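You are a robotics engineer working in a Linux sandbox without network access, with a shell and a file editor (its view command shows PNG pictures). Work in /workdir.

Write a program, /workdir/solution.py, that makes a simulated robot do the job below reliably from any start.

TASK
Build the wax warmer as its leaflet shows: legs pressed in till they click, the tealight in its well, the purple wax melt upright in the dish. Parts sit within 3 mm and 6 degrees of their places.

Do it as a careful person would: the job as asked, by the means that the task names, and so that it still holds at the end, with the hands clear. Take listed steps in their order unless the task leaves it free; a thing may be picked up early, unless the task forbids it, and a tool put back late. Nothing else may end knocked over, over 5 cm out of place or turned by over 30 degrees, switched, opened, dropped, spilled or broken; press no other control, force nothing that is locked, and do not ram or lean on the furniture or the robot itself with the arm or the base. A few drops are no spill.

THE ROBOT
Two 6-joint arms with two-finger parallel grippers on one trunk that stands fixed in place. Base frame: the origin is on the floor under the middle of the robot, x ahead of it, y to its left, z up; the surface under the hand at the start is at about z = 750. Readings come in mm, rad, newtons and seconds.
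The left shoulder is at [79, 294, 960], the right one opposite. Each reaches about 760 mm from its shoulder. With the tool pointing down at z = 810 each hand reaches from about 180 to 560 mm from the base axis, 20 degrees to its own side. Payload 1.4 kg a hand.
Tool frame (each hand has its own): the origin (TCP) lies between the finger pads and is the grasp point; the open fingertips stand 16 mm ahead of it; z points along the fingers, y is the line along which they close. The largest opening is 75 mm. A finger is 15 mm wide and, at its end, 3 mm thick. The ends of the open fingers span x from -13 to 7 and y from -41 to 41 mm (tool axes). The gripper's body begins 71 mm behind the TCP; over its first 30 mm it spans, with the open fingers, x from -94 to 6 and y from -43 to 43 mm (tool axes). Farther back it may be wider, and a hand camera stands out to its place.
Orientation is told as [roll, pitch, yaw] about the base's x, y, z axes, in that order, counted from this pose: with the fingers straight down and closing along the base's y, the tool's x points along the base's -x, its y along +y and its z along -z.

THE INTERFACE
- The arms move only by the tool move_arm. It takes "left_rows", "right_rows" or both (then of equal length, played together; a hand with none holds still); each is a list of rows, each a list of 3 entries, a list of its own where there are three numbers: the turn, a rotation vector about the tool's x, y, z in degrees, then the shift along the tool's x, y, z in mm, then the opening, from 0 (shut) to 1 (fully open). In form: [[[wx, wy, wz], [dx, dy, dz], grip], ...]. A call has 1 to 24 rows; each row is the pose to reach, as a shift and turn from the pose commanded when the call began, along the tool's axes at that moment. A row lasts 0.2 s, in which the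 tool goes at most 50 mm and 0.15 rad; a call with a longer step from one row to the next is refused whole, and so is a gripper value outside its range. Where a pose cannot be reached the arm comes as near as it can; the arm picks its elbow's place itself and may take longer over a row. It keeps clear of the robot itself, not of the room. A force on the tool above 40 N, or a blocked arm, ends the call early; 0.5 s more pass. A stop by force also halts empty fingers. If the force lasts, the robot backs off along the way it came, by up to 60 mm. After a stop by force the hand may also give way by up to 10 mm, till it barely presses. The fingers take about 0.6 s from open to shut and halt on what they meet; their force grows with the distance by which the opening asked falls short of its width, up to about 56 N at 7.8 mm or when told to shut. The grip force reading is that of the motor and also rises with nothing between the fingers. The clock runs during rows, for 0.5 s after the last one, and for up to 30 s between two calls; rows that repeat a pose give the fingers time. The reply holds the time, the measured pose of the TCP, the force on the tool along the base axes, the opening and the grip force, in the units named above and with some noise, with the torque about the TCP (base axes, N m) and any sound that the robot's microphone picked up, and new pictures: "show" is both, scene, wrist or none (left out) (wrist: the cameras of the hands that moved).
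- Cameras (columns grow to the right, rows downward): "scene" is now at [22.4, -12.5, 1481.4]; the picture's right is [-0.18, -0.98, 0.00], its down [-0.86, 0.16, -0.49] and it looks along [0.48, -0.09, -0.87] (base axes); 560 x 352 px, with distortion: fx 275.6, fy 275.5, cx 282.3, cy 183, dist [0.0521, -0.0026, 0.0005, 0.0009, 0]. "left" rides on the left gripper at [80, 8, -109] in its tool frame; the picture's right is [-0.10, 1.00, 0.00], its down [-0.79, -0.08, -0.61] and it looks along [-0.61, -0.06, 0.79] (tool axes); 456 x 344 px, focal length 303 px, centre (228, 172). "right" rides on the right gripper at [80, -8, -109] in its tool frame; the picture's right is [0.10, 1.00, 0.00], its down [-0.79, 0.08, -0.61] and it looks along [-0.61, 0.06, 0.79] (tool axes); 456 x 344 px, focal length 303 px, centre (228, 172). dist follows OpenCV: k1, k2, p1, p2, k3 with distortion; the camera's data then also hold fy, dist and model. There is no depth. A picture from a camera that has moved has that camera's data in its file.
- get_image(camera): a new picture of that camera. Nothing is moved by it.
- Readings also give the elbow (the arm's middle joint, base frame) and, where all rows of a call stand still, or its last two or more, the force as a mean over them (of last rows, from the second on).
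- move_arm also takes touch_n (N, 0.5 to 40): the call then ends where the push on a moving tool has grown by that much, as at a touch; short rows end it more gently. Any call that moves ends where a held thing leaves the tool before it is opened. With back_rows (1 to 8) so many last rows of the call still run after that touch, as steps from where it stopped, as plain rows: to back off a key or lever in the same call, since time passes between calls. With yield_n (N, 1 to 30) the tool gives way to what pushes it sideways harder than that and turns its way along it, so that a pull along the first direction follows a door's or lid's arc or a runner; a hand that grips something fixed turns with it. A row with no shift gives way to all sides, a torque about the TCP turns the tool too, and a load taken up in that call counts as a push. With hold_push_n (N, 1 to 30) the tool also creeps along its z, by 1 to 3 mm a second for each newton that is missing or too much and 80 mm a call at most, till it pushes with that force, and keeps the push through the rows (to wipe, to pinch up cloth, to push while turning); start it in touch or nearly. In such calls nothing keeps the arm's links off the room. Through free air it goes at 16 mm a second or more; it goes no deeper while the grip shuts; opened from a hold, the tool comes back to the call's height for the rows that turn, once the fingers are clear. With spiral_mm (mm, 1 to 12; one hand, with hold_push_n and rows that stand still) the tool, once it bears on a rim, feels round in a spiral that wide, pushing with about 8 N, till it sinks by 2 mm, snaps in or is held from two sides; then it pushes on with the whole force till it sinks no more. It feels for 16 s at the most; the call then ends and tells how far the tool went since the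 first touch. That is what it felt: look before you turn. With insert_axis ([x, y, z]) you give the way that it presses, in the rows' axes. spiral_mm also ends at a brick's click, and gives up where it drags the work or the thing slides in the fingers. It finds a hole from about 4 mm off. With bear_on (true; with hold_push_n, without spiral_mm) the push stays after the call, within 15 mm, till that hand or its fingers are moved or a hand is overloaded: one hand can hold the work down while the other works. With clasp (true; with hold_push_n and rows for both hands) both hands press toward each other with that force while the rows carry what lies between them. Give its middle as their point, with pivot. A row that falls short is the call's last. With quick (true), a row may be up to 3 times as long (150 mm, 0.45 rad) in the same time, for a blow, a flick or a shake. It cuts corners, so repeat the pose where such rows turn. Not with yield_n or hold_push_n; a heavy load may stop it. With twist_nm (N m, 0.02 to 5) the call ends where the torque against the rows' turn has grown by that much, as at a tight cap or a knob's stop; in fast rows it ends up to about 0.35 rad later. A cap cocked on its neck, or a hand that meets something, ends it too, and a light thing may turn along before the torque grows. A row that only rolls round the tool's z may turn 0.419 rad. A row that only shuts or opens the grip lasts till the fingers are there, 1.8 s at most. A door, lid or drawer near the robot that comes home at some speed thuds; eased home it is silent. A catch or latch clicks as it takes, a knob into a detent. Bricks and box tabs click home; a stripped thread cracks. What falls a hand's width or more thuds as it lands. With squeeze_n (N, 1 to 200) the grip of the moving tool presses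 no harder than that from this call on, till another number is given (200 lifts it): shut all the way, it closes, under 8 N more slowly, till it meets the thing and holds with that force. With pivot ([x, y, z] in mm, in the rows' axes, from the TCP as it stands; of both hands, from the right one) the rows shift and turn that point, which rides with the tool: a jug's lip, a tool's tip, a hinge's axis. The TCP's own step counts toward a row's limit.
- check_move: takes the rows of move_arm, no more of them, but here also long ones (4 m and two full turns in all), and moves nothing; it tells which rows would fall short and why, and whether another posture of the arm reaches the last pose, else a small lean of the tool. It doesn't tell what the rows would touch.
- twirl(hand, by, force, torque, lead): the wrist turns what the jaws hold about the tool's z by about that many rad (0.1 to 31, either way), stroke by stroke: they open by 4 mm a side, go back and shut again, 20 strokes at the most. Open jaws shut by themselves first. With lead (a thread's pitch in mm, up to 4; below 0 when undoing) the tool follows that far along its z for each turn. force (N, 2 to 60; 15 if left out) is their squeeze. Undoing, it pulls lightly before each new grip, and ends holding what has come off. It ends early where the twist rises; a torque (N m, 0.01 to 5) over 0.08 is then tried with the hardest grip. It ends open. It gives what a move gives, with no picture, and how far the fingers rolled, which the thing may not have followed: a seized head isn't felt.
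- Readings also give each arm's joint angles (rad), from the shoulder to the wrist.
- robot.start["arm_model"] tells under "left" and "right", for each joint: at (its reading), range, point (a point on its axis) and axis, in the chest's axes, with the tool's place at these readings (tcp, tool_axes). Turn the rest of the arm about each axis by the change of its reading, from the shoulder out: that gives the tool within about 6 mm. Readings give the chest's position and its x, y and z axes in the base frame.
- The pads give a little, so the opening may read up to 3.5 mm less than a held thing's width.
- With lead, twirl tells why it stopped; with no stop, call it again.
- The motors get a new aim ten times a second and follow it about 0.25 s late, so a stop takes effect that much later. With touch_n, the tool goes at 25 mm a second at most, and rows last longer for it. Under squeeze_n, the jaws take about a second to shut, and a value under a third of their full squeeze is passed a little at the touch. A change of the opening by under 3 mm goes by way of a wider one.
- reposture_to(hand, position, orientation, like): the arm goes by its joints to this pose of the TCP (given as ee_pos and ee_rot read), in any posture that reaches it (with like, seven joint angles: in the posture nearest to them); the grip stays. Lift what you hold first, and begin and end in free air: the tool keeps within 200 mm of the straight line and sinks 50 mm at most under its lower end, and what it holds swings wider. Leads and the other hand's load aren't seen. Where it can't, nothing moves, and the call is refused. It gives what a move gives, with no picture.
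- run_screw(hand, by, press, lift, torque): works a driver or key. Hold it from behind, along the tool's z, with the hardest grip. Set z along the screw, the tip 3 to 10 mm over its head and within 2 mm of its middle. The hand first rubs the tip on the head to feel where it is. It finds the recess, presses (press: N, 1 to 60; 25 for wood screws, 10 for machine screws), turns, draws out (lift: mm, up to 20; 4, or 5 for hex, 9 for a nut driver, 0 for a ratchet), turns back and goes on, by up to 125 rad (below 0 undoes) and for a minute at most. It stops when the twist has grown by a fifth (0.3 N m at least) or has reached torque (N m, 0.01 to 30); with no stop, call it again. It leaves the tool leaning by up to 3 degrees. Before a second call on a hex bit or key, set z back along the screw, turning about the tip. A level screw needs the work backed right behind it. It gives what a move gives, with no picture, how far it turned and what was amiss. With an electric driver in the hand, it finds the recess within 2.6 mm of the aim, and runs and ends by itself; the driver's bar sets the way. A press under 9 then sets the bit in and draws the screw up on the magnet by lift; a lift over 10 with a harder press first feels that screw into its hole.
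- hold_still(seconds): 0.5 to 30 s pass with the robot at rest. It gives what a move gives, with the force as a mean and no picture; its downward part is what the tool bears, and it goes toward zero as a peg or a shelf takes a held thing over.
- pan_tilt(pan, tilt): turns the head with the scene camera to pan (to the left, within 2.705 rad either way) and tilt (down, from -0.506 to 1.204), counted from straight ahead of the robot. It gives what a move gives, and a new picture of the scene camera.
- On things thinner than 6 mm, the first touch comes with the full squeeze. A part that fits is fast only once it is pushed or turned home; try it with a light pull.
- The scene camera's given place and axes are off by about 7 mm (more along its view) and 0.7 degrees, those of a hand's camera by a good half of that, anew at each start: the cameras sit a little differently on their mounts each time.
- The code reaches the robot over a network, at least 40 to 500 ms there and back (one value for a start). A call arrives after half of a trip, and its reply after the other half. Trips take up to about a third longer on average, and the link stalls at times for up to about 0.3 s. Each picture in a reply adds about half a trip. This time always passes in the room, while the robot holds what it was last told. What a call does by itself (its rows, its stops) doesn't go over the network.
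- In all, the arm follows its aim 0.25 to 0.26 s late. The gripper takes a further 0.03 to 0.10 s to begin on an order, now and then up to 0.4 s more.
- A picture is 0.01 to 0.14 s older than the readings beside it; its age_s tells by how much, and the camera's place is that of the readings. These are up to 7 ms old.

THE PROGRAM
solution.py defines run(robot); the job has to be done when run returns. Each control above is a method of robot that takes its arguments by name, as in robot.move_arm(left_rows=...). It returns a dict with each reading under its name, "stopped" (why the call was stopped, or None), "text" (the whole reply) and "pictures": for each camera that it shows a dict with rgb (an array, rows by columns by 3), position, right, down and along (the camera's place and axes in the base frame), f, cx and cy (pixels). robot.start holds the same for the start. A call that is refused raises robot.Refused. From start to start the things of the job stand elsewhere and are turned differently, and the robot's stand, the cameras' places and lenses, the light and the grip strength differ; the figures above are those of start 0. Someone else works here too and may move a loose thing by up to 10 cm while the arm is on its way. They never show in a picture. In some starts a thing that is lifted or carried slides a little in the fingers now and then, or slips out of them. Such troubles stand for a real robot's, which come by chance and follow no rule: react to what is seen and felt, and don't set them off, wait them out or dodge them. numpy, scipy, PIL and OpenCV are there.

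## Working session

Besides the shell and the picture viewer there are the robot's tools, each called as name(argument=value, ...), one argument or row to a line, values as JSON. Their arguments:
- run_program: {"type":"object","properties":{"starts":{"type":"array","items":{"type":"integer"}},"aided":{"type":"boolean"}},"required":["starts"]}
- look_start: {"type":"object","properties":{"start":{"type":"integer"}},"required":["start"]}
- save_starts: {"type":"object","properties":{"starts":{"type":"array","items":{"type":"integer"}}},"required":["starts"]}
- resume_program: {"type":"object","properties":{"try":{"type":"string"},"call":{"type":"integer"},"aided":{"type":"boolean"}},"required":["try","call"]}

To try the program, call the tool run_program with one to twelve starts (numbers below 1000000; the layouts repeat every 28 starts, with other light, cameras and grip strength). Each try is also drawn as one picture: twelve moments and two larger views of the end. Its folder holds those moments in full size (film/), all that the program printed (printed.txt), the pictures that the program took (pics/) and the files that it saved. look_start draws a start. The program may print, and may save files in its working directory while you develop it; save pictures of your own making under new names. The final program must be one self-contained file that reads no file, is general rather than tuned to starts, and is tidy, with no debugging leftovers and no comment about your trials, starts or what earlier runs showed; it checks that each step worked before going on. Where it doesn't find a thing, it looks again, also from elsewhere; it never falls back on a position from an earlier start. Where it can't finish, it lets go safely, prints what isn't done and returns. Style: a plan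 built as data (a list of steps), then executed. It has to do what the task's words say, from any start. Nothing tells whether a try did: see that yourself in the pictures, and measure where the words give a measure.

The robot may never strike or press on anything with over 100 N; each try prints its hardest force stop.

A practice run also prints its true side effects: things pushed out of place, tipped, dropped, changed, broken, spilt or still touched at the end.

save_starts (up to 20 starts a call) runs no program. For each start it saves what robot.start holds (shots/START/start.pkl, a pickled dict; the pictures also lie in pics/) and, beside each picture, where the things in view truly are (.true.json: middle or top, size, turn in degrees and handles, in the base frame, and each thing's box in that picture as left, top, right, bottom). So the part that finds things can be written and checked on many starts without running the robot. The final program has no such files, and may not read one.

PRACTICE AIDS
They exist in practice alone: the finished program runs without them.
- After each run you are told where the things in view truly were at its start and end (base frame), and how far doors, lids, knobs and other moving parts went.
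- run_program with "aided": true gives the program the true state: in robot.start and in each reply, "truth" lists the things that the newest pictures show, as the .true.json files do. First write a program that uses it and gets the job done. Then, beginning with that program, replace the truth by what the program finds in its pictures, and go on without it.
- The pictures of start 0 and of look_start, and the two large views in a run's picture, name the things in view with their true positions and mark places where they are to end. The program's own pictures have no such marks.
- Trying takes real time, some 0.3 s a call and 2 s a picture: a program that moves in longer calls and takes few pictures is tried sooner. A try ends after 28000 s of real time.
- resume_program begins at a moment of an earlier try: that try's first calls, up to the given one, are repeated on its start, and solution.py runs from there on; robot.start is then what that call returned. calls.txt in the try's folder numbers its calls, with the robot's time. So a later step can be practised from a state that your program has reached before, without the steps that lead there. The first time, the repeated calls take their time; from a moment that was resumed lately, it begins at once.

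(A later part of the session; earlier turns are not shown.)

```bash
cd /workdir && cat src/d_arm.py src/f_plan.py
```

```text
# ---------------------------------------------------------------- the arms

TOOL_DOWN = np.diag([-1.0, 1.0, -1.0])
WRIST_TO_TCP = np.array([44, 0, 166.3])
LOWEST = np.array([-2.58, -0.45, 0.24, -1.535, 0.035, -2.059])
HIGHEST = np.array([2.58, 2.059, 3.054, 1.535, 3.106, 2.059])
STIFFNESS = np.array([80, 80, 80, 10, 10, 10.0])                   # N m per rad
FRICTION = np.array([3.5, 7, 6, 5, 4, 4]) / 1000                   # lag behind the command
OFFSETS = np.array([25, 22, 22, 55, 35, 45]) / 1000                # error of the readings
DRIFT = np.array([2.5, 2.5, 2.5, 3.5, 3.5, 3.5]) / 1000            # error that changes with the posture
FULL_OPENING = 75.0
ANCHOR = np.array([0, 0, 10.0])                                    # the point of the tool that goes on a part's axis


class Arm:
    """Kinematics, errors and motion of one arm. As a frame it is the tool."""
    known = True

    def __init__(self, link, side, belief):
        self.link, self.side, self.belief = link, side, belief
        self.sign = 1 if side == 'left' else -1
        self.shoulder = np.array([60, 300 * self.sign, 960.0])
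        self.park = np.array([-1.05, -0.1, 1.6, 1.35, np.pi / 2, 0])
        self.offset = belief.add(OFFSETS)
        self.sag = belief.add(np.array([0, 0.7, 0.7, 4, 5, 0]) / 1000, np.array([0, 1, 0.5, 7, 10, 0]) / 1000)
        self.slack = belief.add(np.full(6, 0.001), np.array([-0.002, 0, 0, 0, 0, 0]))
        self.drift = belief.add(DRIFT)
        self.reading = self.command = self.read()
        self.way, self.push, self.load = np.zeros((3, 6))
        self.grip, self.held = 1.0, None
        self.bumps = self.snags = 0               # how often it has met the room, and the other arm
        self.berth = 30.0                         # room to spare until its errors are known
        self.take_reading()
        self.camera = Body(belief, None, self, invert(self.forward(self.reading)) @ camera_pose(
            link.robot.start['pictures'][side]), [0.006, 0.006, 0.006, 3, 3.5, 5])

    # kinematics

    def chain(self, q):
        """A point on each joint's axis, the axes, and the pose of the tool."""
        s = self.sign
        swing = rz(-s * q[0])
        upper = swing @ ry(q[1])
        fore = upper @ ry(q[2] - np.pi / 2)
        wrist = fore @ ry(q[3] - np.pi / 2)
        palm = wrist @ rx(s * (q[4] - np.pi / 2))
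        R = palm @ rz(s * q[5]) @ TOOL_DOWN
        points = np.cumsum([self.shoulder, swing @ [20, 0, 0], upper @ [0, 0, 264], fore @ [245, 0, 60],
                            wrist @ [0, 0, -74], np.zeros(3)], 0)
        axes = np.array([-s * UP, swing[:, 1], swing[:, 1], swing[:, 1], s * wrist[:, 0], s * palm[:, 2]])
        return points, axes, frame(R, points[-1] + R @ WRIST_TO_TCP)

    def forward(self, q):
        return self.chain(q)[2]

    def inverse(self, T, margin=0.0):
        """Joint angles for a pose of the tool, or None where it is out of reach."""
        w = apply(T, -WRIST_TO_TCP) - self.shoulder
        swing = np.arctan2(w[1], w[0])
        M = rz(-swing) @ T[:3, :3] @ TOOL_DOWN
        pitch = np.arctan2(M[0, 2], M[2, 2])
        out, up = np.hypot(w[0], w[1]) - 20 + 74 * np.sin(pitch), w[2] + 74 * np.cos(pitch)
        upper, fore = 264, np.hypot(245, 60)
        cosine = (out ** 2 + up ** 2 - upper ** 2 - fore ** 2) / (2 * upper * fore)
        if abs(cosine) > 1:
            return None
        bend = np.arccos(cosine)
        lift = np.arctan2(out, up) - np.arctan2(fore * np.sin(bend), upper + fore * cosine)
        elbow = bend + np.arctan2(60, 245)
        q = np.array([-self.sign * swing, lift, elbow, pitch - lift - elbow + np.pi,
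                      np.pi / 2 - self.sign * np.arcsin(np.clip(M[1, 2], -1, 1)),
                      self.sign * np.arctan2(M[1, 0], M[1, 1])])
        return q if (q > LOWEST + margin).all() and (q < HIGHEST - margin).all() else None

    def reach(self, T):
        q = self.inverse(T)
        if q is None:
            raise Mishap(f'the {self.side} hand cannot reach that far')
        return q

    def heading_to(self, point):
        return np.arctan2(*(point - self.shoulder)[1::-1])

    def weight_torque(self, q):
        points, axes, T = self.chain(q)
        centres = np.array([*(points[1:4] + points[2:5]) / 2, points[4], points[4] + T[:3, :3] @ [5, 0, 70]])
        weights = np.outer([1.47, 0.98, 0.47, 0.4, 0.75], -9.81 * UP)
        return np.array([axes[j] @ np.cross(centres - points[j], weights)[max(j - 1, 0):].sum(0) / 1000
                         for j in range(6)])

    # where the hand truly is

    def read(self):
        """The joint angles as read, refined by the finer reading of the tool's place."""
        q = np.delete(np.array(self.link.reply[f'{self.side}_joint angles'], float), 2)
        points, axes, T = self.chain(q)
        J = np.cross(axes, T[:3, 3] - points).T
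        return q + J.T @ np.linalg.solve(J @ J.T + 200 ** 2 * np.eye(3), self.link.reply[f'{self.side}_ee_pos'] - T[:3, 3])

    def take_reading(self):
        before, self.reading = self.reading, self.read()
        self.width = self.link.reply[f'{self.side}_gripper_width']
        self.torque = self.weight_torque(self.reading) + self.load
        self.belief.fade(self.drift, np.exp(-np.linalg.norm(self.reading - before) / 0.8 - 0.005), DRIFT)

    def error(self, torque, way):
        mean = self.belief.mean
        return mean[self.offset] + mean[self.sag] * torque + mean[self.slack] * way + mean[self.drift]

    def joints(self):
        return self.reading + self.error(self.torque, self.way)

    def pose(self):
        return self.forward(self.joints())

    def jacobian(self):
        points, axes, _ = self.chain(self.joints())
        twists, J = np.vstack([axes.T, np.cross(points, axes).T]), np.zeros((6, Belief.SIZE))
        for at, factor in ((self.offset, 1), (self.sag, self.torque), (self.slack, self.way), (self.drift, 1)):
            J[:, at] = twists * factor
        return J

    def grip_axes(self):
        """A frame between the fingertips: y along the line of closing, z as nearly upward as that allows."""
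        T = self.pose()
        x = unit(np.cross(T[:3, 1], UP))
        return frame(np.column_stack([x, T[:3, 1], np.cross(x, T[:3, 1])]), apply(T, ANCHOR))

    def holds(self):
        return self.width > self.held.shape.grip.width - 7 and not self.held.lost

    def edges(self, eye):
        return finger_edges(self.width)

    def distance(self, points):
        return gripper_distance(apply(invert(self.pose()), points), self.width)

    def spheres(self, q, width):
        """Centres and radii of spheres that fill the arm, and which are fingertips."""
        (_, shoulder, elbow, bend, wrist, _), axes, T = self.chain(q)
        centres, radii, tips = gripper_spheres(width)
        crook = elbow + 0.24 * np.cross(bend - elbow, axes[2])
        motor = wrist + 56 * self.sign * axes[4] + 0.15 * (bend - wrist)
        links = np.vstack([np.linspace(shoulder, elbow, 4), np.linspace(crook, bend, 7), (bend + wrist) / 2, wrist, motor])
        return (np.vstack([apply(T, centres), links]), np.r_[radii, np.full(len(links) - 1, 38), 44],
                np.r_[tips, np.zeros(len(links), bool)])

    def trunk_gap(self, q, width):
        """The gap between the gripper and the robot's deck, shoulder and neck, going by the readings."""
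        centres, radii, _ = gripper_spheres(width)
        x, y, z = apply(self.forward(q - self.error(self.torque, self.way)), centres).T
        deck = np.max([x - 168, abs(y) - 440, z - 856], 0)
        posts = np.minimum(np.hypot(x - 60, abs(y) - 300) - 70, np.hypot(x, y) - 50)
        return (np.minimum(deck, posts) - np.where(radii < 30, np.minimum(radii, 14), radii + 9)).min()

    # motion

    def play(self, commands, **options):
        """Play joint commands as the rows of one call. Returns why it was cut short, if it was."""
        steps = [invert(self.forward(self.command)) @ self.forward(q) for q in commands]
        rows = [[(rotation_vector(T[:3, :3]) / DEG).tolist(), T[:3, 3].tolist(), self.grip] for T in steps]
        reply = self.link.call('move_arm', **{f'{self.side}_rows': rows}, **options)
        self.command = commands[-1]
        stop = reply['stopped'] or ('out of reach' if 'out of reach' in reply['text'] else None)
        self.snags += 'meet the other arm' in reply['text']
        if stop:
            self.command, self.load = self.reading + self.push, np.zeros(6)
            self.take_reading()
        return stop

    def send(self, commands, leeway=0.0, **options):
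        """Play joint commands. The arm may stall within `leeway` of their end; if it leans on something, it goes back."""
        trail = [self.command]
        for first in range(0, len(commands), 24):
            trail += commands[first:first + 24]
            stop = self.play(trail[first + 1:], **options)
            if re.search(f'the {self.side} [a-z ]+ leant on', self.link.reply['text']):
                self.bumps += 1
                reached = abs(np.array(trail) - self.reading).max(1).argmin()
                self.play(self.paced(trail[reached::-1][:12], 25.0)[:24])
                raise Mishap(f'the {self.side} arm touched something')
            if stop:
                if 'blocked' not in stop or self.shortfall(commands[-1]) > leeway:
                    raise Mishap(f'the {self.side} arm was {stop}')
                return

    def paced(self, commands, step, ease=True):
        """Rows through joint commands, none of them longer than `step`."""
        corners = np.array([self.command, *commands])
        fine = np.vstack([np.linspace(a, b, 8, endpoint=False) for a, b in zip(corners, corners[1:])] + [corners[-1]])
        poses = [self.forward(q) for q in fine]
        moves = [invert(a) @ b for a, b in zip(poses, poses[1:])]
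        length = np.cumsum([0] + [max(np.linalg.norm(T[:3, 3]), 330 * np.linalg.norm(rotation_vector(T[:3, :3])), 1e-6)
                                  for T in moves])
        share = np.linspace(0, 1, int(length[-1] / step * (1.35 if ease else 1)) + 2)[1:]
        if ease:
            share = share - 0.35 * np.sin(2 * np.pi * share) / (2 * np.pi)
        return list(np.array([np.interp(share * length[-1], length, joint) for joint in fine.T]).T)

    def follow(self, path, step, leeway=0.0):
        """Move through true joint angles, making up for friction and for the errors of the readings."""
        commands, way, before = [], self.way, self.joints()
        for q in path:
            way = np.where(abs(q - before) > 0.004, np.sign(q - before), way)
            push = self.push + FRICTION * (way - self.way)
            commands.append(np.clip(q - self.error(self.weight_torque(q), way) + push, LOWEST, HIGHEST))
            before = q
        rows = self.paced(commands, step)
        self.way, self.push = way, push
        self.send(rows, leeway)

    def shortfall(self, command):
        return np.linalg.norm((self.forward(self.reading + self.push) - self.forward(command))[:3, 3])

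    def fly(self, path, step=38.0):
        """Move through free air, where any shortfall is the arm's own."""
        self.follow(path, step, 35.0)
        lag = np.clip(self.command - self.reading, -0.012, 0.012)
        self.push = (lag + FRICTION * self.way) / 2
        if self.shortfall(self.command) > 7:
            self.command = self.reading + self.push

    def feel(self, path, step):
        """Move close to things, which the hand is not to meet."""
        self.follow(path, step)
        if self.shortfall(self.command) > 14:
            raise Mishap(f'the {self.side} hand met something')
        self.push = np.clip(self.command - self.reading, -0.03, 0.03)

    def line(self, T):
        """Joint angles along the straight line from here to a pose of the tool."""
        start = self.pose()
        turn, shift = rotation_vector(start[:3, :3].T @ T[:3, :3]), T[:3, 3] - start[:3, 3]
        shares = np.linspace(0, 1, int(np.linalg.norm(shift) / 20) + 2)[1:]
        return [self.reach(frame(start[:3, :3] @ rotation(turn * s), start[:3, 3] + shift * s)) for s in shares]

    def settle(self, T, point=np.zeros(3), within=0.6):
        """Come down onto a pose, again if need be: the joints stop alike only after like strokes."""
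        q = self.reach(T)
        back = self.reach(raised(T, 7)) - q
        back = np.where(abs(back) > 0.008, back, 0.008 * np.where(abs(back) > 0.001, np.sign(back), 1))
        for _ in range(4):
            self.feel([q + back, q], 10.0)
            miss = apply(self.pose(), point) - apply(T, point)
            if np.linalg.norm(miss * [1, 1, 0.4]) < within:
                return

    def press(self, T, point, force):
        """Hold the tool at T and push a point of it straight down, by setting each joint off as its spring needs."""
        q = self.reach(T)
        points, axes, _ = self.chain(q)
        self.load = (axes * np.cross(apply(T, point) - points, force * UP)).sum(1) / 1000
        command = q - self.error(self.weight_torque(q) + self.load, self.way) + self.push - self.load / STIFFNESS
        rows = self.paced([np.clip(command, LOWEST, HIGHEST)], 45.0 if force > 12 else 12.0, ease=False)
        self.send(rows, np.inf)

    def set_opening(self, width, **options):
        self.grip = min(width / FULL_OPENING, 1.0)
        self.send([self.command] * 2, **options)


class Link:
    """The robot, with the arms kept up to date on every reply."""

    def __init__(self, robot, belief):
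        self.robot, self.reply, self.clicks = robot, robot.start, 0
        self.arms = [Arm(self, side, belief) for side in ('left', 'right')]

    def call(self, control, **arguments):
        try:
            reply = getattr(self.robot, control)(**arguments)
        except self.robot.Refused as refusal:
            raise Mishap(f'{control} was refused: {refusal}') from refusal
        self.clicks += any(sound in reply.get('heard', '') for sound in ('snap', 'click'))
        if 'left_joint angles' in reply:
            self.reply = reply
            for arm in self.arms:
                arm.take_reading()
                if arm.held and f'({arm.side} hand): the held thing left' in reply['text']:
                    arm.held.lost = True
        return reply


# ---------------------------------------------------------------- choosing poses and ways

TIP_CORNERS = np.array([[6.3, 0, 16], [-8.3, 0, 16]])
STRETCHED = 0.95                                     # below this the elbow follows small moves poorly
SPINS = np.array([frame(rz(spin * DEG)) for spin in range(0, 360, 10)])


def heading_of(T):
    return np.arctan2(-T[0, 1], T[1, 1])


def hold_poses(grip):
    """Poses of the tool in the axes of a part that it grips, by kind and by spin; and the pitch of each kind."""
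    poses, pitches = [], []
    for pitch, tips, side in product(np.arange(-175, 181, 5), grip.tips, (1, -1) if grip.offset else (1,)):
        R = ry(pitch * DEG) @ TOOL_DOWN
        height = tips - ((TIP_CORNERS - ANCHOR) @ R[2]).min() if abs(pitch) <= 65 else grip.waist
        poses.append(frame(R, [0, side * grip.offset, height] - R @ ANCHOR))
        pitches.append(pitch)
    return SPINS @ np.array(poses)[:, None], np.array(pitches)


def opening_for(shape, T):
    """How far to open the fingers for a part at T: less between the walls of the dish, or for one on its side."""
    if shape is MELT and T[2, 3] > TABLE + 60:
        return shape.grip.width + 6
    return shape.grip.opening if tilt_of(T) < 0.8 else min(shape.grip.width + 16, FULL_OPENING)


def above(arm, T, height):
    """Joint angles with the tool that much higher, leaning forward where it must."""
    heading = arm.heading_to(T[:3, 3])
    for lean in np.arange(0, 50, 4) * DEG:
        R = rz(heading) @ ry(-lean) @ rz(-heading) @ T[:3, :3]
        q = arm.inverse(frame(R, T[:3, 3] + height * UP), 0.05)
        if q is not None and q[2] > STRETCHED - 0.2:
            return q
    return None


def tucked(arm, q):
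    return np.r_[q[0], arm.park[1:]]


def strain(q):
    """How awkward a posture is."""
    margin = min((q - LOWEST).min(), (HIGHEST - q).min())
    return 12 * abs(q[4] - np.pi / 2) + 5 * abs(q[5]) + 150 * max(0.2 - margin, 0) + 400 * max(STRETCHED - q[2], 0)


class Room:
    """What one arm has to keep clear of, as believed now."""

    def __init__(self, arm, other, things, corner):
        self.arm, self.other, self.corner = arm, other.spheres(other.joints(), other.width)[:2], corner
        self.things = [(thing, invert(thing.pose())) for thing in things if thing is not arm.held]
        self.load = apply(arm.held.relative(), arm.held.shape.hull) if arm.held else np.zeros((0, 3))
        self.apart = 38 + min(15 * (arm.snags + other.snags), 30)

    def gaps(self, centres, radii, but=None):
        """For each sphere, its gap to the nearest thing other than `but`."""
        p = centres - self.corner
        table, wall = p[:, 2], -p[:, 0]
        next_table = np.minimum(np.maximum(720 - p[:, 1], p[:, 2] - 130), easel(p - [-200, 985, 0]))
        other = (np.linalg.norm(centres[:, None] - self.other[0], axis=2) - self.other[1]).min(1) - self.apart
        things = [thing.shape.distance(apply(T, centres)) for thing, T in self.things if thing is not but]
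        return np.min([table, wall, next_table, other, *things], 0) - radii - self.arm.berth

    def clearance(self, q, width):
        """The least gap of the arm and its load to anything."""
        centres, radii, _ = self.arm.spheres(q, width)
        load = apply(self.arm.forward(q), self.load)
        gap = self.gaps(np.vstack([centres, load]), np.r_[radii, np.zeros(len(load))]).min()
        return min(gap, self.arm.trunk_gap(q, width) + 10)

    def grip_gaps(self, q, width, part):
        """The least gaps of the arm and of its fingertips to anything but the part that they are at."""
        centres, radii, tips = self.arm.spheres(q, width)
        gaps = self.gaps(centres, radii, part)
        return min(gaps[~tips].min(), self.arm.trunk_gap(q, width)), gaps[tips].min()

    def route(self, goal):
        """The shortest of some ways to a posture that keeps clear of everything, or None."""
        arm, start, width = self.arm, self.arm.joints(), max(self.arm.width, 10)
        ends = [(arm.forward(q)[:3, 3], self.clearance(q, width)) for q in (start, goal)]
        checked = {}

        def exits(q):
            lifts = [lift for lift in (above(arm, arm.forward(q), h) for h in (50, 110, 170)) if lift is not None]
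            return [[]] + [[lift] for lift in lifts] + [[tucked(arm, q)]] + [[lift, tucked(arm, q)] for lift in lifts[1:2]]

        def spare(a, b):
            key = a.tobytes() + b.tobytes()
            if key not in checked:
                checked[key] = min(self.clearance(q, width) - min(30, *(
                    gap - 3 + 0.25 * np.linalg.norm(arm.forward(q)[:3, 3] - end) for end, gap in ends))
                    for q in np.linspace(a, b, int(abs(b - a).max() / 0.05) + 2))
            return checked[key]

        routes = [[start, *out, *back[::-1], goal] for out, back in product(exits(start), exits(goal))]
        routes.sort(key=lambda route: np.linalg.norm(np.diff(route, axis=0) * [2, 2, 2, 1, 1, 0.5], axis=1).sum())
        best = (-np.inf, None)
        for route in routes:
            least = min(spare(a, b) for a, b in zip(route, route[1:]))
            if least > best[0]:
                best = (least, route)
            if least >= 0:
                break
        return best[1][1:] if best[0] > -15 else None

    def pose_cost(self, part, hand, width, slack):
        """What speaks against a pose of the hand at a part. The tips may lack `slack` of room."""
        q = self.arm.inverse(hand, 0.07)
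        if q is None or q[2] < STRETCHED - 0.3 or self.arm.inverse(raised(hand, 35), 0.04) is None:
            return np.inf
        gap, tip_gap = self.grip_gaps(q, width, part)
        if gap < 6 or tip_gap < -slack:
            return np.inf
        for height in (35, 85):
            lifted = above(self.arm, hand, height)
            gap = -1 if lifted is None else min(gap, *self.grip_gaps(lifted, width, part))
        return strain(q) + 600 / min(gap, 25) + 4 * max(8 - tip_gap, 0) if gap > 2 else np.inf

    def hold_costs(self, part, hands, width, slack):
        """The same for some poses to hold it in: the fingers point downward and close nearly level."""
        costs = np.full(hands.shape[:-2], np.inf)
        for index in zip(*np.nonzero((hands[..., 2, 2] < -0.41) & (abs(hands[..., 2, 1]) < 0.38))):
            costs[index] = self.pose_cost(part, hands[index], width, slack) + 100 * abs(hands[index][2, 1])
        return costs

    def vantage(self, target, heading, pitch, distance, solids, must_see):
        """The way to a free posture near the wished one from which the hand's camera sees a point, or None."""
        arm, mount = self.arm, self.arm.camera.relative()
        choices = []
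        for turn, tilt, further in product(np.arange(-90, 91, 10), (-20, -10, 0, 10, 20), (0, 40, 90, 150)):
            R = rz(heading + turn * DEG) @ ry(pitch + tilt * DEG) @ TOOL_DOWN
            T = frame(R, target - R @ apply(mount, unit(np.array([0, -0.23, 1])) * (distance + further)))
            q = arm.inverse(T, 0.08)
            gap = 0 if q is None else self.clearance(q, FULL_OPENING)
            if gap > 18:
                cost = 0.5 * abs(turn) + 0.8 * abs(tilt) + 0.25 * further + strain(q) + 1.5 * max(40 - gap, 0)
                if len(must_see):
                    cost += 70 * hidden(apply(T, mount[:3, 3]), np.array(must_see), solids).mean()
                choices.append((cost, q))
        postures = [q for _, q in sorted(choices, key=lambda choice: choice[0])]
        while postures:
            route = self.route(postures[0])
            if route:
                return route
            postures = [q for q in postures if abs(q - postures[0]).max() > 0.45]
        return None
```

```bash
cd /workdir && cat src/h_job.py
```

```text
# ---------------------------------------------------------------- the job

# The part goes to `seat` in the support's axes (in the room's, with no support), sinking `depth` from where it
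# could first touch. It is pushed there with `push` newtons, or with none just set down; one that `clicks` is then
# pressed home.
Step = namedtuple('Step', 'name part support seat depth push clicks', defaults=[False])

PRESSES = (9, 12, 17, 23, 30)
ATTEMPTS = 8


def seat_at(x, y, z):
    return frame(position=(x, y, z))


def pooled(part, costs):
    """Costs by arm and kind of hold, with the spins that come to the same for the part along an axis of their own."""
    return costs.reshape(*costs.shape[:2], 3 if part.shape.keyed else len(SPINS), -1)


class Job(Scene):
    def __init__(self, robot):
        super().__init__(robot)
        self.mounted, self.tried = [], []

    def plan(self):
        return [Step('tealight in its well', self.tealight, self.base, seat_at(0, 0, 17), 5, 3),
                Step('first leg pressed in', None, self.base, None, 11, 6, True),
                Step('second leg pressed in', None, self.base, None, 11, 6, True),
                Step('third leg pressed in', None, self.base, None, 11, 6, True),
                Step('ring on the legs', self.ring, self.base, seat_at(0, 0, 97), 12, 2),
                Step('dish in the ring', self.dish, self.ring, seat_at(0, 0, -6), 6, 0),
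                Step('melt in the dish', self.melt, self.dish, seat_at(0, 0, 5), 21, 0)]

    def complete(self, step):
        """Fill in which leg goes next and into which hole: the nearest leg into the farthest free hole."""
        if step.part is not None:
            return step
        away = lambda T: np.linalg.norm(T[:2, 3])
        leg = min((leg for leg in self.legs if leg not in self.mounted),
                  key=lambda leg: (leg.known and leg.parent is self.block, away(leg.pose())))
        holes = self.vacant(self.base, [seat_at(*hole, 11) for hole in HOLES], leg)
        return step._replace(part=leg, seat=max(holes, key=lambda hole: away(self.base.pose() @ hole)))

    def vacant(self, support, holes, leg):
        taken = [other.relative() for other in self.legs if other is not leg and other.parent is support]
        return [hole for hole in holes if all(np.linalg.norm((T - hole)[:2, 3]) > 20 for T in taken)]

    def seat_pose(self, step):
        T = step.seat if step.support is None else step.support.pose() @ step.seat
        if step.support in (self.ring, self.dish):
            T[:2, 3] = (T[:2, 3] + self.base.pose()[:2, 3]) / 2
        return T

    def offset(self, step):
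        return (step.part.pose() - self.seat_pose(step))[:3, 3]

    def entered(self, step):
        """Whether a leg is far enough in its hole to stick there."""
        offset = self.offset(step)
        return step.clicks and offset[2] < step.depth - 2.5 and np.linalg.norm(offset[:2]) < 3 and self.upright(step)

    def upright(self, step):
        return tilt_of(invert(self.seat_pose(step)) @ step.part.pose()) < 5 * DEG

    def seated(self, step, tolerance):
        place = step.part.pose()[:3, 3]
        off_axis = max(np.linalg.norm((place - thing.pose()[:3, 3])[:2]) for thing in (step.support, self.base))
        return off_axis < tolerance and abs(self.offset(step)[2]) < 2.5 and self.upright(step)

    # choosing a grasp

    def stops(self, part):
        """Lists of places to put a part down and take it anew: its block, else on the table, upright at best.

        A part that cannot be turned all the way is let go leaning, and tips the rest by itself.
        """
        shape, spots = part.shape, []
        if shape is LEG:
            yield [Step('leg put back', part, self.block, slot, 11, 2) for slot in self.vacant(self.block, SLOTS, part)]
        grid = self.corner() + list(product(range(-330, -130, 20), range(0, 640, 20), [10]))
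        free = np.min([thing.distance(grid) for thing in self.things() if thing is not part], 0)
        merits = np.minimum(free, 110) - 0.1 * np.linalg.norm(grid - part.middle(), axis=1) - 0.15 * abs(grid[:, 0] - 380)
        for i in np.argsort(-merits):
            if free[i] > max(shape.radius, shape.height / 2) + 12 and len(spots) < 4:
                if all(np.linalg.norm(grid[i] - spot) > 110 for spot in spots):
                    spots.append(grid[i])
        for (tilt, height), lean in product(shape.rests[:2], (0, 12, 25)):
            middle = TABLE + height * np.cos(lean * DEG) + shape.radius * np.sin(lean * DEG)
            headings = np.arange(0, 360 if tilt + lean else 1, 30) * DEG
            yield [Step(f'{shape.name} put down', part, None, shape.lying(heading, tilt + lean, [*spot[:2], middle]), 4, 0)
                   for spot, heading in product(spots, headings)]

    def grasp_costs(self, part, T, holds, kinds, width=None):
        """The cost of each hold of some kinds, with each arm, for a part at T."""
        slack = 0.5 if tilt_of(T) < 0.1 else 5.0
        costs = np.full((2, *holds.shape[:2]), np.inf)
        for side, arm in enumerate(self.arms):
            costs[side, kinds] = self.room(arm).hold_costs(part, T @ holds[kinds], width or opening_for(part.shape, T), slack)
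        return pooled(part, costs)

    def carry_costs(self, step, arm):
        """The cost of bringing the held part to a seat, for each spin of it."""
        spins = SPINS[::12] if step.part.shape.keyed and step.support else SPINS
        hands = self.seat_pose(step) @ spins @ invert(step.part.relative())
        return self.room(arm).hold_costs(step.part, hands, arm.width + 8, 3.0), hands

    def next_move(self, step):
        """The arm and hold for the part, and where it goes with them: to its seat, or to a stop on the way.

        The hold is None for a part that is in a hand already, and so is the arm for one that no hand can take.
        """
        part, (holds, pitches) = step.part, hold_poses(step.part.shape.grip)
        carrier = part.parent if isinstance(part.parent, Arm) else None
        if carrier and (self.entered(step) or self.carry_costs(step, carrier)[0].min() < np.inf):
            return carrier, None, step
        usable = (pitches >= -65) & (pitches <= 10)
        goal = self.grasp_costs(part, self.seat_pose(step), holds, usable, part.shape.grip.width + 8).min(2)
        goal += (0.7 * abs(pitches + 24) + 1.5 * np.maximum(-pitches - 35, 0) + 0.5 * holds[:, 0, 2, 3])[:, None]

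        def onward(stop):
            """The cost of the way to a stop, and of going on from there unless the part is left to tip."""
            T, cost = self.seat_pose(stop), 0
            if stop.support or any(abs(tilt * DEG - tilt_of(T)) < 0.01 for tilt, _ in part.shape.rests):
                cost = (self.grasp_costs(part, T, holds, usable).min(2) + goal).min()
            return min(cost, 500) + 0.15 * np.linalg.norm(T[:3, 3] - part.middle())

        if carrier:
            return carrier, None, self.put_down(carrier, onward)
        picks = self.grasp_costs(part, part.pose(), holds, np.ones(len(holds), bool)) + self.repeats(part, holds)
        possible = np.isfinite(picks).any((0, 2, 3))
        for moves in chain([[step]], self.stops(part)) if possible.any() else ():
            arrivals = [goal if move is step else self.grasp_costs(part, self.seat_pose(move), holds, possible).min(2)
                        + onward(move) for move in moves]
            totals = np.array([picks + arrival[:, :, None] for arrival in arrivals]).reshape(-1, 2, *holds.shape[:2])
            if np.isfinite(totals).any():
                move, side, kind, spin = np.unravel_index(totals.argmin(), totals.shape)
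                self.tried.append((part, side, (part.pose() @ holds[kind, spin])[:3, :3]))
                return self.arms[side], holds[kind, spin], moves[move]
        return None, None, step

    def repeats(self, part, holds):
        """An added cost for holds like those that were tried on the part before."""
        costs, turns = np.zeros((2, *holds.shape[:2])), (part.pose() @ holds)[..., :3, :3]
        for old, side, R in self.tried:
            costs[side] += 15 * (old is part) * ((turns * R).sum((-1, -2)) > 2.9)
        return pooled(part, costs)

    def put_down(self, arm, onward=lambda stop: 0):
        """The best stop for the part that an arm holds."""
        for stops in self.stops(arm.held):
            costs = [self.carry_costs(stop, arm)[0].min() + onward(stop) for stop in stops]
            if np.isfinite(costs).any():
                return stops[np.argmin(costs)]
        raise Mishap(f'cannot put the {arm.held.shape.name} down')

    # taking a part

    def pick(self, part, arm, hold):
        grip, planned = part.shape.grip, part.pose()
        opening = opening_for(part.shape, planned)
        tip_gap = self.room(arm).grip_gaps(arm.reach(planned @ hold), opening, part)[1]
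        hand = lambda gap: raised(part.pose() @ hold, gap + max(0.7 - tip_gap, 0))

        def check():
            if self.look([arm], [part])[1] or np.linalg.norm((part.pose() - planned)[:3, 3]) > 15:
                self.disturb(part)
                part.lost = True
                raise Mishap(f'the {part.shape.name} is not where it was')

        arm.set_opening(opening)
        self.travel(arm, above(arm, hand(0), 85))
        in_view = np.interp(np.pi - tilt_of(hand(0)), np.array([25, 35, 55]) * DEG, (85, 62, 45))
        if in_view < 80:
            arm.feel(arm.line(hand(in_view)), 20.0)
        check()
        arm.feel(arm.line(hand(33)), 20.0)
        check()
        arm.settle(hand(20), ANCHOR, 1.0)
        check()
        for _ in range(3):
            arm.feel(arm.line(hand(0)), 6.0)
            check()
            if np.linalg.norm((arm.pose() - hand(0))[:3, 3]) < 3.5:
                break
        arm.set_opening(0, squeeze_n=grip.squeeze)
        self.disturb(part)
        if not grip.width - 6 < arm.width < grip.width + 3:
            part.lost = True
            raise Mishap(f'the fingers missed the {part.shape.name}')
        self.take_hold(arm, part)

    def take_hold(self, arm, part):
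        """The part now rides with the hand, centred and squared by the fingers."""
        T, offset = invert(arm.pose()) @ part.pose(), part.shape.grip.offset
        along = apply(invert(T), ANCHOR)[2] * UP
        R = rotation(np.cross(T[:3, 2], unit(T[:3, 2] * [1, 0, 1]))) @ T[:3, :3]
        point = apply(T, along)
        point[1] = np.sign(point[1]) * offset
        part.put(arm, frame(R, point - R @ along), np.zeros(6))
        askew = 0.03 if offset else 0.008
        part.loosen([askew, 0.025, askew, 1.2, 0.5, 1.2], arm.pose())
        arm.held = part
        self.belief.fade(arm.drift, 0.8, DRIFT)

    def check_hold(self, arm, *others, watched=False, sunk=False):
        """See that the part is still in the fingers, and how. One that is sunk in its seat need not show."""
        part = arm.held
        if arm.holds():
            part.loosen([0.002, 0.01, 0.003, 0.25, 0.05, 0.6], arm.grip_axes())
            self.expect([arm, self.other(arm)][:1 + watched], *others, part, excused=part if sunk else None)
        if not arm.holds():
            raise Mishap(f'the {part.shape.name} slipped out of the fingers')

    # freeing a part that has come to lie too close to something

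    def shove_ways(self, part):
        """Pairs of a way to come at the part and a stroke to push it by, the best first."""
        hull, ways = apply(part.pose(), part.shape.hull), []
        others = [thing for thing in self.things() if thing is not part]

        def room(points):
            front = points[:, 0].min() - self.table()[0, 0] - 40
            return min(front, self.edge_gap(points), *(thing.distance(points).min() for thing in others))

        for turn, veer, length in product(np.arange(0, 360, 15) * DEG, np.array([0, 25, -25]) * DEG, (70, 30)):
            way = rz(bearing_of(part.pose()) + turn)[:, 0]
            stroke = length * rz(veer) @ way
            now, *later = [room(hull + share * stroke) for share in (0, 0.15, 0.35, 0.65, 1)]
            if min(later) > min(now, 10) - 1.5:
                rolling = abs(np.sin(turn)) * np.sin(tilt_of(part.pose()))
                far = min(np.linalg.norm(part.middle() + stroke - arm.shoulder) for arm in self.arms)
                ways.append((5 * abs(veer) + 20 * rolling + 0.3 * max(far, 480) - min(later[-1], 30), way, stroke))
        return [way[1:] for way in sorted(ways, key=lambda way: way[0])]

    def shove_plan(self, part):
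        """The arm that can push the part into the open with shut fingers, and the poses of its hand."""
        middle, steps, rooms = part.middle(), np.arange(70.0), [self.room(arm) for arm in self.arms]
        turns = np.array(list(product((-40, -20, 0, 20, 40), (0, 20, 35, 48, 60), (0, 45, -45, 90, -90)))) * DEG
        for way, stroke in self.shove_ways(part):
            reach = steps[part.distance(middle - steps[:, None] * way) < 2].max(initial=0)
            path, best = (0 * way, 9 * way, 9 * way + stroke / 2, 9 * way + stroke), (np.inf, None)
            for room, (turn, pitch, spin), aside in product(rooms, turns, (0, 4, -4)):
                R = rz(room.arm.heading_to(middle) + turn) @ ry(-pitch) @ rz(spin) @ TOOL_DOWN
                tip = middle - (reach + 14) * way + aside * np.cross(UP, way)
                tip[2] = max(middle[2] - 6, TABLE + 2.5) + abs(R[2, :2]) @ [7.3, 2.5]
                hands = [frame(R, tip + shift - R @ TIP_CORNERS.mean(0)) for shift in path]
                cost = 80 * abs(R[:, 0] @ way) + 4 * abs(aside)
                for hand in hands:
                    if cost < best[0]:
                        cost += room.pose_cost(None if hand is hands[0] else part, raised(hand, 4), 0, -0.5)
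                best = min(best, (cost, (room.arm, hands)), key=lambda plan: plan[0])
            if best[1]:
                return best[1]
        part.lost = True
        raise Mishap(f'no hand can get at the {part.shape.name}')

    def shove(self, part):
        (arm, hands), planned = self.shove_plan(part), part.middle()
        arm.set_opening(0)
        self.travel(arm, above(arm, hands[0], 85))
        for gap in (35, 15, 0):
            self.look([arm], [part])
            shift = (part.middle() - planned) * [1, 1, 0]
            arm.feel(arm.line(shifted(hands[0], shift + gap * UP)), 10.0)
        self.disturb(part)
        part.put(None, shifted(part.pose(), (hands[-1] - hands[1])[:3, 3]), np.zeros(6))
        part.lost = True
        arm.feel([arm.reach(shifted(hand, shift)) for hand in hands[1:]], 3.0)
        self.rise(arm, 70)

    # placing a part

    def place(self, step, arm):
        if not self.entered(step):
            self.carry(step, arm)
        if step.support is None:
            arm.feel(arm.line(self.hand_pose(step, 2)), 8.0)
            step.part.lost = True
            return self.release(arm, None)
        watched = self.watch(step, arm)

        def check():
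            sunk = step.part.shape is not LEG and self.offset(step)[2] < step.depth / 2
            self.check_hold(arm, self.block if step.support is self.block else self.base, watched=watched, sunk=sunk)

        def centre(gap, stride):
            """Bring the part to a height over its seat, until it is in line with it or has caught on an edge."""
            if abs(self.offset(step)[2] - gap - 7) > 4:
                arm.feel(arm.line(self.hand_pose(step, gap + 7)), stride)
            for _ in range(3):
                arm.settle(self.hand_pose(step, gap), step.part.relative()[:3, 3])
                check()
                offset = self.offset(step)
                if np.linalg.norm(offset[:2]) < 0.8 or (gap < 1 and offset[2] > 4):
                    return

        check()
        for attempt in range(5):
            if attempt and step.part.shape.keyed:
                step.part.loosen([0, 0, 0.2, 0, 0, 0])
            if not self.entered(step):
                centre(step.depth + 3, 12.0)
            if not step.push:
                centre(0.7, 5.0)
            elif self.sink(step, arm) and step.clicks:
                self.mounted.append(step.part)
                return self.release(arm, step.support)
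            else:
                check()
            if not step.clicks and self.offset(step)[2] < (max(step.depth / 2, 3) if step.push else 4):
                return self.release(arm, step.support)
        raise Mishap(f'the {step.part.shape.name} does not go into its place')

    def lift(self, arm):
        """Lift the held part clear of what it stands on or in, further if it slides in the fingers."""
        clear = arm.held.middle()[2] + 22
        for _ in range(3):
            if arm.held.middle()[2] < clear and self.room(arm).clearance(arm.joints(), arm.width) < 20:
                arm.fly(arm.line(raised(arm.pose(), 32)), 12.0)
                self.check_hold(arm)

    def carry(self, step, arm):
        """Take the part low over the table, so that it cannot fall far, and up only next to a high seat."""
        self.lift(arm)
        costs, hands = self.carry_costs(step, arm)
        if costs.min() == np.inf:
            raise Mishap(f'cannot bring the {step.part.shape.name} to its place as it is held')
        hand, offset = hands[costs.argmin()], self.offset(step)
        aside = BASE.radius + step.part.shape.radius + 35
        if offset[2] < -30 and np.linalg.norm(offset[:2]) > aside:
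            near = shifted(hand, aside * unit(offset * [1, 1, 0]))
            stages = [above(arm, near, height) for height in (offset[2] + 20, step.depth + 40)]
            if all(q is not None and self.room(arm).clearance(q, arm.width) > 20 for q in stages):
                for q in stages:
                    self.travel(arm, q)
        self.travel(arm, above(arm, hand, step.depth + 40))
        self.check_hold(arm)
        arm.feel(arm.line(self.hand_pose(step, step.depth + 20)), 12.0)

    def hand_pose(self, step, gap):
        """The pose of the hand that holds the part squarely over its seat."""
        seat = self.seat_pose(step)
        spin = yaw_of(invert(seat) @ step.part.pose())
        if step.part.shape.keyed and step.support:
            spin -= wrap(spin, 120 * DEG)
        return raised(seat @ frame(rz(spin)) @ invert(step.part.relative()), gap)

    def watch(self, step, arm):
        """Bring the free hand's camera to where it sees the seat from the side."""
        watcher, seat, height = self.other(arm), self.seat_pose(step), step.part.shape.height
        target = apply(seat, 12 * UP)
        turn = wrap(heading_of(arm.pose()) - watcher.sign * 75 * DEG - watcher.heading_to(target))
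        must_see = apply(seat, [(0, 0, z) for z in (height if height < 30 else 14, 28, 40)])
        return self.face(watcher, target, turn, -20, 245, must_see)

    def sink(self, step, arm):
        """Lower the part straight into its seat, push it, and ease off. Tells whether it clicked."""
        level, foot = raised(arm.pose(), -self.offset(step)[2]), step.part.relative()[:3, 3]
        short = lambda: max(self.offset(step)[2], 0)
        clicks = self.link.clicks
        if not self.entered(step):
            arm.follow(arm.line(raised(level, step.depth - 5 if step.clicks else -1)), 3.0)
        arm.press(raised(level, max(short() - 3, -1)), foot, step.push)
        for force in PRESSES if step.clicks else ():
            if self.link.clicks > clicks or (force > 9 and short() > step.depth - 2):
                break
            arm.press(raised(level, max(short() - 2, 0)), foot, force)
        arm.press(raised(level, short() - 1), foot, 0)
        return self.link.clicks > clicks

    def release(self, arm, support):
        part, arm.held = arm.held, None
        part.attach(support)
        arm.set_opening(min(part.shape.grip.width + (5 if support is self.dish else 14), FULL_OPENING))
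        top = part.middle()[2] + part.shape.height / 2
        arm.fly(arm.line(raised(arm.pose(), 14)), 6.0)
        self.rise(arm, max(top + 40 - arm.pose()[2, 3], 15))

    def verify(self, step, arm):
        """Look at the part now that it is let go."""
        part = step.part
        if part in self.mounted:
            return part.put(step.support, step.seat, [0.01, 0.01, 0, 0.3, 0.3, 0.3])
        part.loosen([0.03, 0.03, 0.03, 1.0, 1.0, 1.0])
        if step.support in (self.ring, self.dish):
            step.support.loosen([0, 0, 0, 0.8, 0.8, 0])
        if self.look([arm, self.other(arm)], [part])[1]:
            part.lost = True
            raise Mishap(f'cannot see the {part.shape.name} where it was put')

    def accept(self, step):
        """The part sits in its place; there it lies flat."""
        T = invert(step.support.pose()) @ step.part.pose()
        step.part.put(step.support, frame(rz(yaw_of(T)), (*T[:2, 3], step.seat[2, 3])), [0.003, 0.003, 0.01, 0.5, 0.5, 0.3])
        self.mounted.append(step.part)

    # the whole

    def homes(self, step):
        """The supports and seats that the part of a step may be found in."""
        if step.clicks:
            return [(self.block, slot) for slot in self.vacant(self.block, SLOTS, step.part)] + [(self.base, step.seat)]
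        return [(self.rest, seat_at(0, 0, 14))] * (step.part is self.ring) + [(step.support, step.seat)]

    def mount(self, step):
        if self.in_doubt or not any(arm.held for arm in self.arms):
            self.survey([self.base])
            self.inspect(self.base)
        step = self.complete(step)
        part = step.part
        for _ in range(8):
            if part in self.mounted:
                return
            if not part.known:
                self.find(part, self.homes(step))
            if not isinstance(part.parent, Arm):
                tries = sum(old is part for old, _, _ in self.tried)
                if not step.clicks and self.seated(step, min(2.0 + 0.25 * tries, 3.0)):
                    return self.accept(step)
                self.park()
                self.inspect(part)
            arm, hold, move = self.next_move(step)
            if arm is None:
                self.shove(part)
                continue
            if hold is not None:
                self.pick(part, arm, hold)
            self.place(move, arm)
            if part.known:
                self.verify(move, arm)
        raise Mishap(f'the {part.shape.name} does not sit in its place')

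    def prepare(self):
        self.survey(self.untouched)
        self.calibrate()

    def back_off(self):
        """Take the hands straight up from whatever they were at; a leg that sticks in the base stays there."""
        for arm in self.arms:
            part = arm.held
            if part and not arm.holds():
                part.attach(None)
                part.lost, arm.held = True, None
            elif part and part.shape is LEG and self.base.distance(apply(part.pose(), 2 * UP)) < 0:
                self.release(arm, self.base)
            if arm.grip == 0 and not arm.held:
                arm.set_opening(min(arm.width + 14, FULL_OPENING))
            if self.room(arm).clearance(arm.joints(), arm.width) < 25 or arm.pose()[2, 3] < TABLE + 150:
                self.rise(arm, 70)

    def persist(self, action, *arguments):
        """Try something until it works; the last mishap is passed on."""
        for attempt in range(ATTEMPTS):
            try:
                if attempt:
                    self.back_off()
                return action(*arguments)
            except SETBACKS as mishap:
                if attempt == ATTEMPTS - 1:
                    raise
                print(f'{mishap}; trying again')

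    def withdraw(self):
        """Put down whatever is held, and take the hands away."""
        for arm in self.arms:
            if arm.held:
                self.place(self.put_down(arm), arm)
        self.park()

    def build(self):
        steps = self.plan()
        try:
            for arm in self.arms:
                Picture(self.link.robot.start['pictures'][arm.side], arm.camera, []).fit(arm)
            self.persist(self.prepare)
            for step in steps:
                self.persist(self.mount, step)
        except SETBACKS as mishap:
            print(f'giving up: {mishap}')
            print('not done: ' + '; '.join(step.name for step in steps[len(self.mounted):]))
        try:
            self.back_off()
            self.persist(self.withdraw)
        except SETBACKS as mishap:
            print(f'the hands are not clear: {mishap}')


def run(robot):
    Job(robot).build()
```

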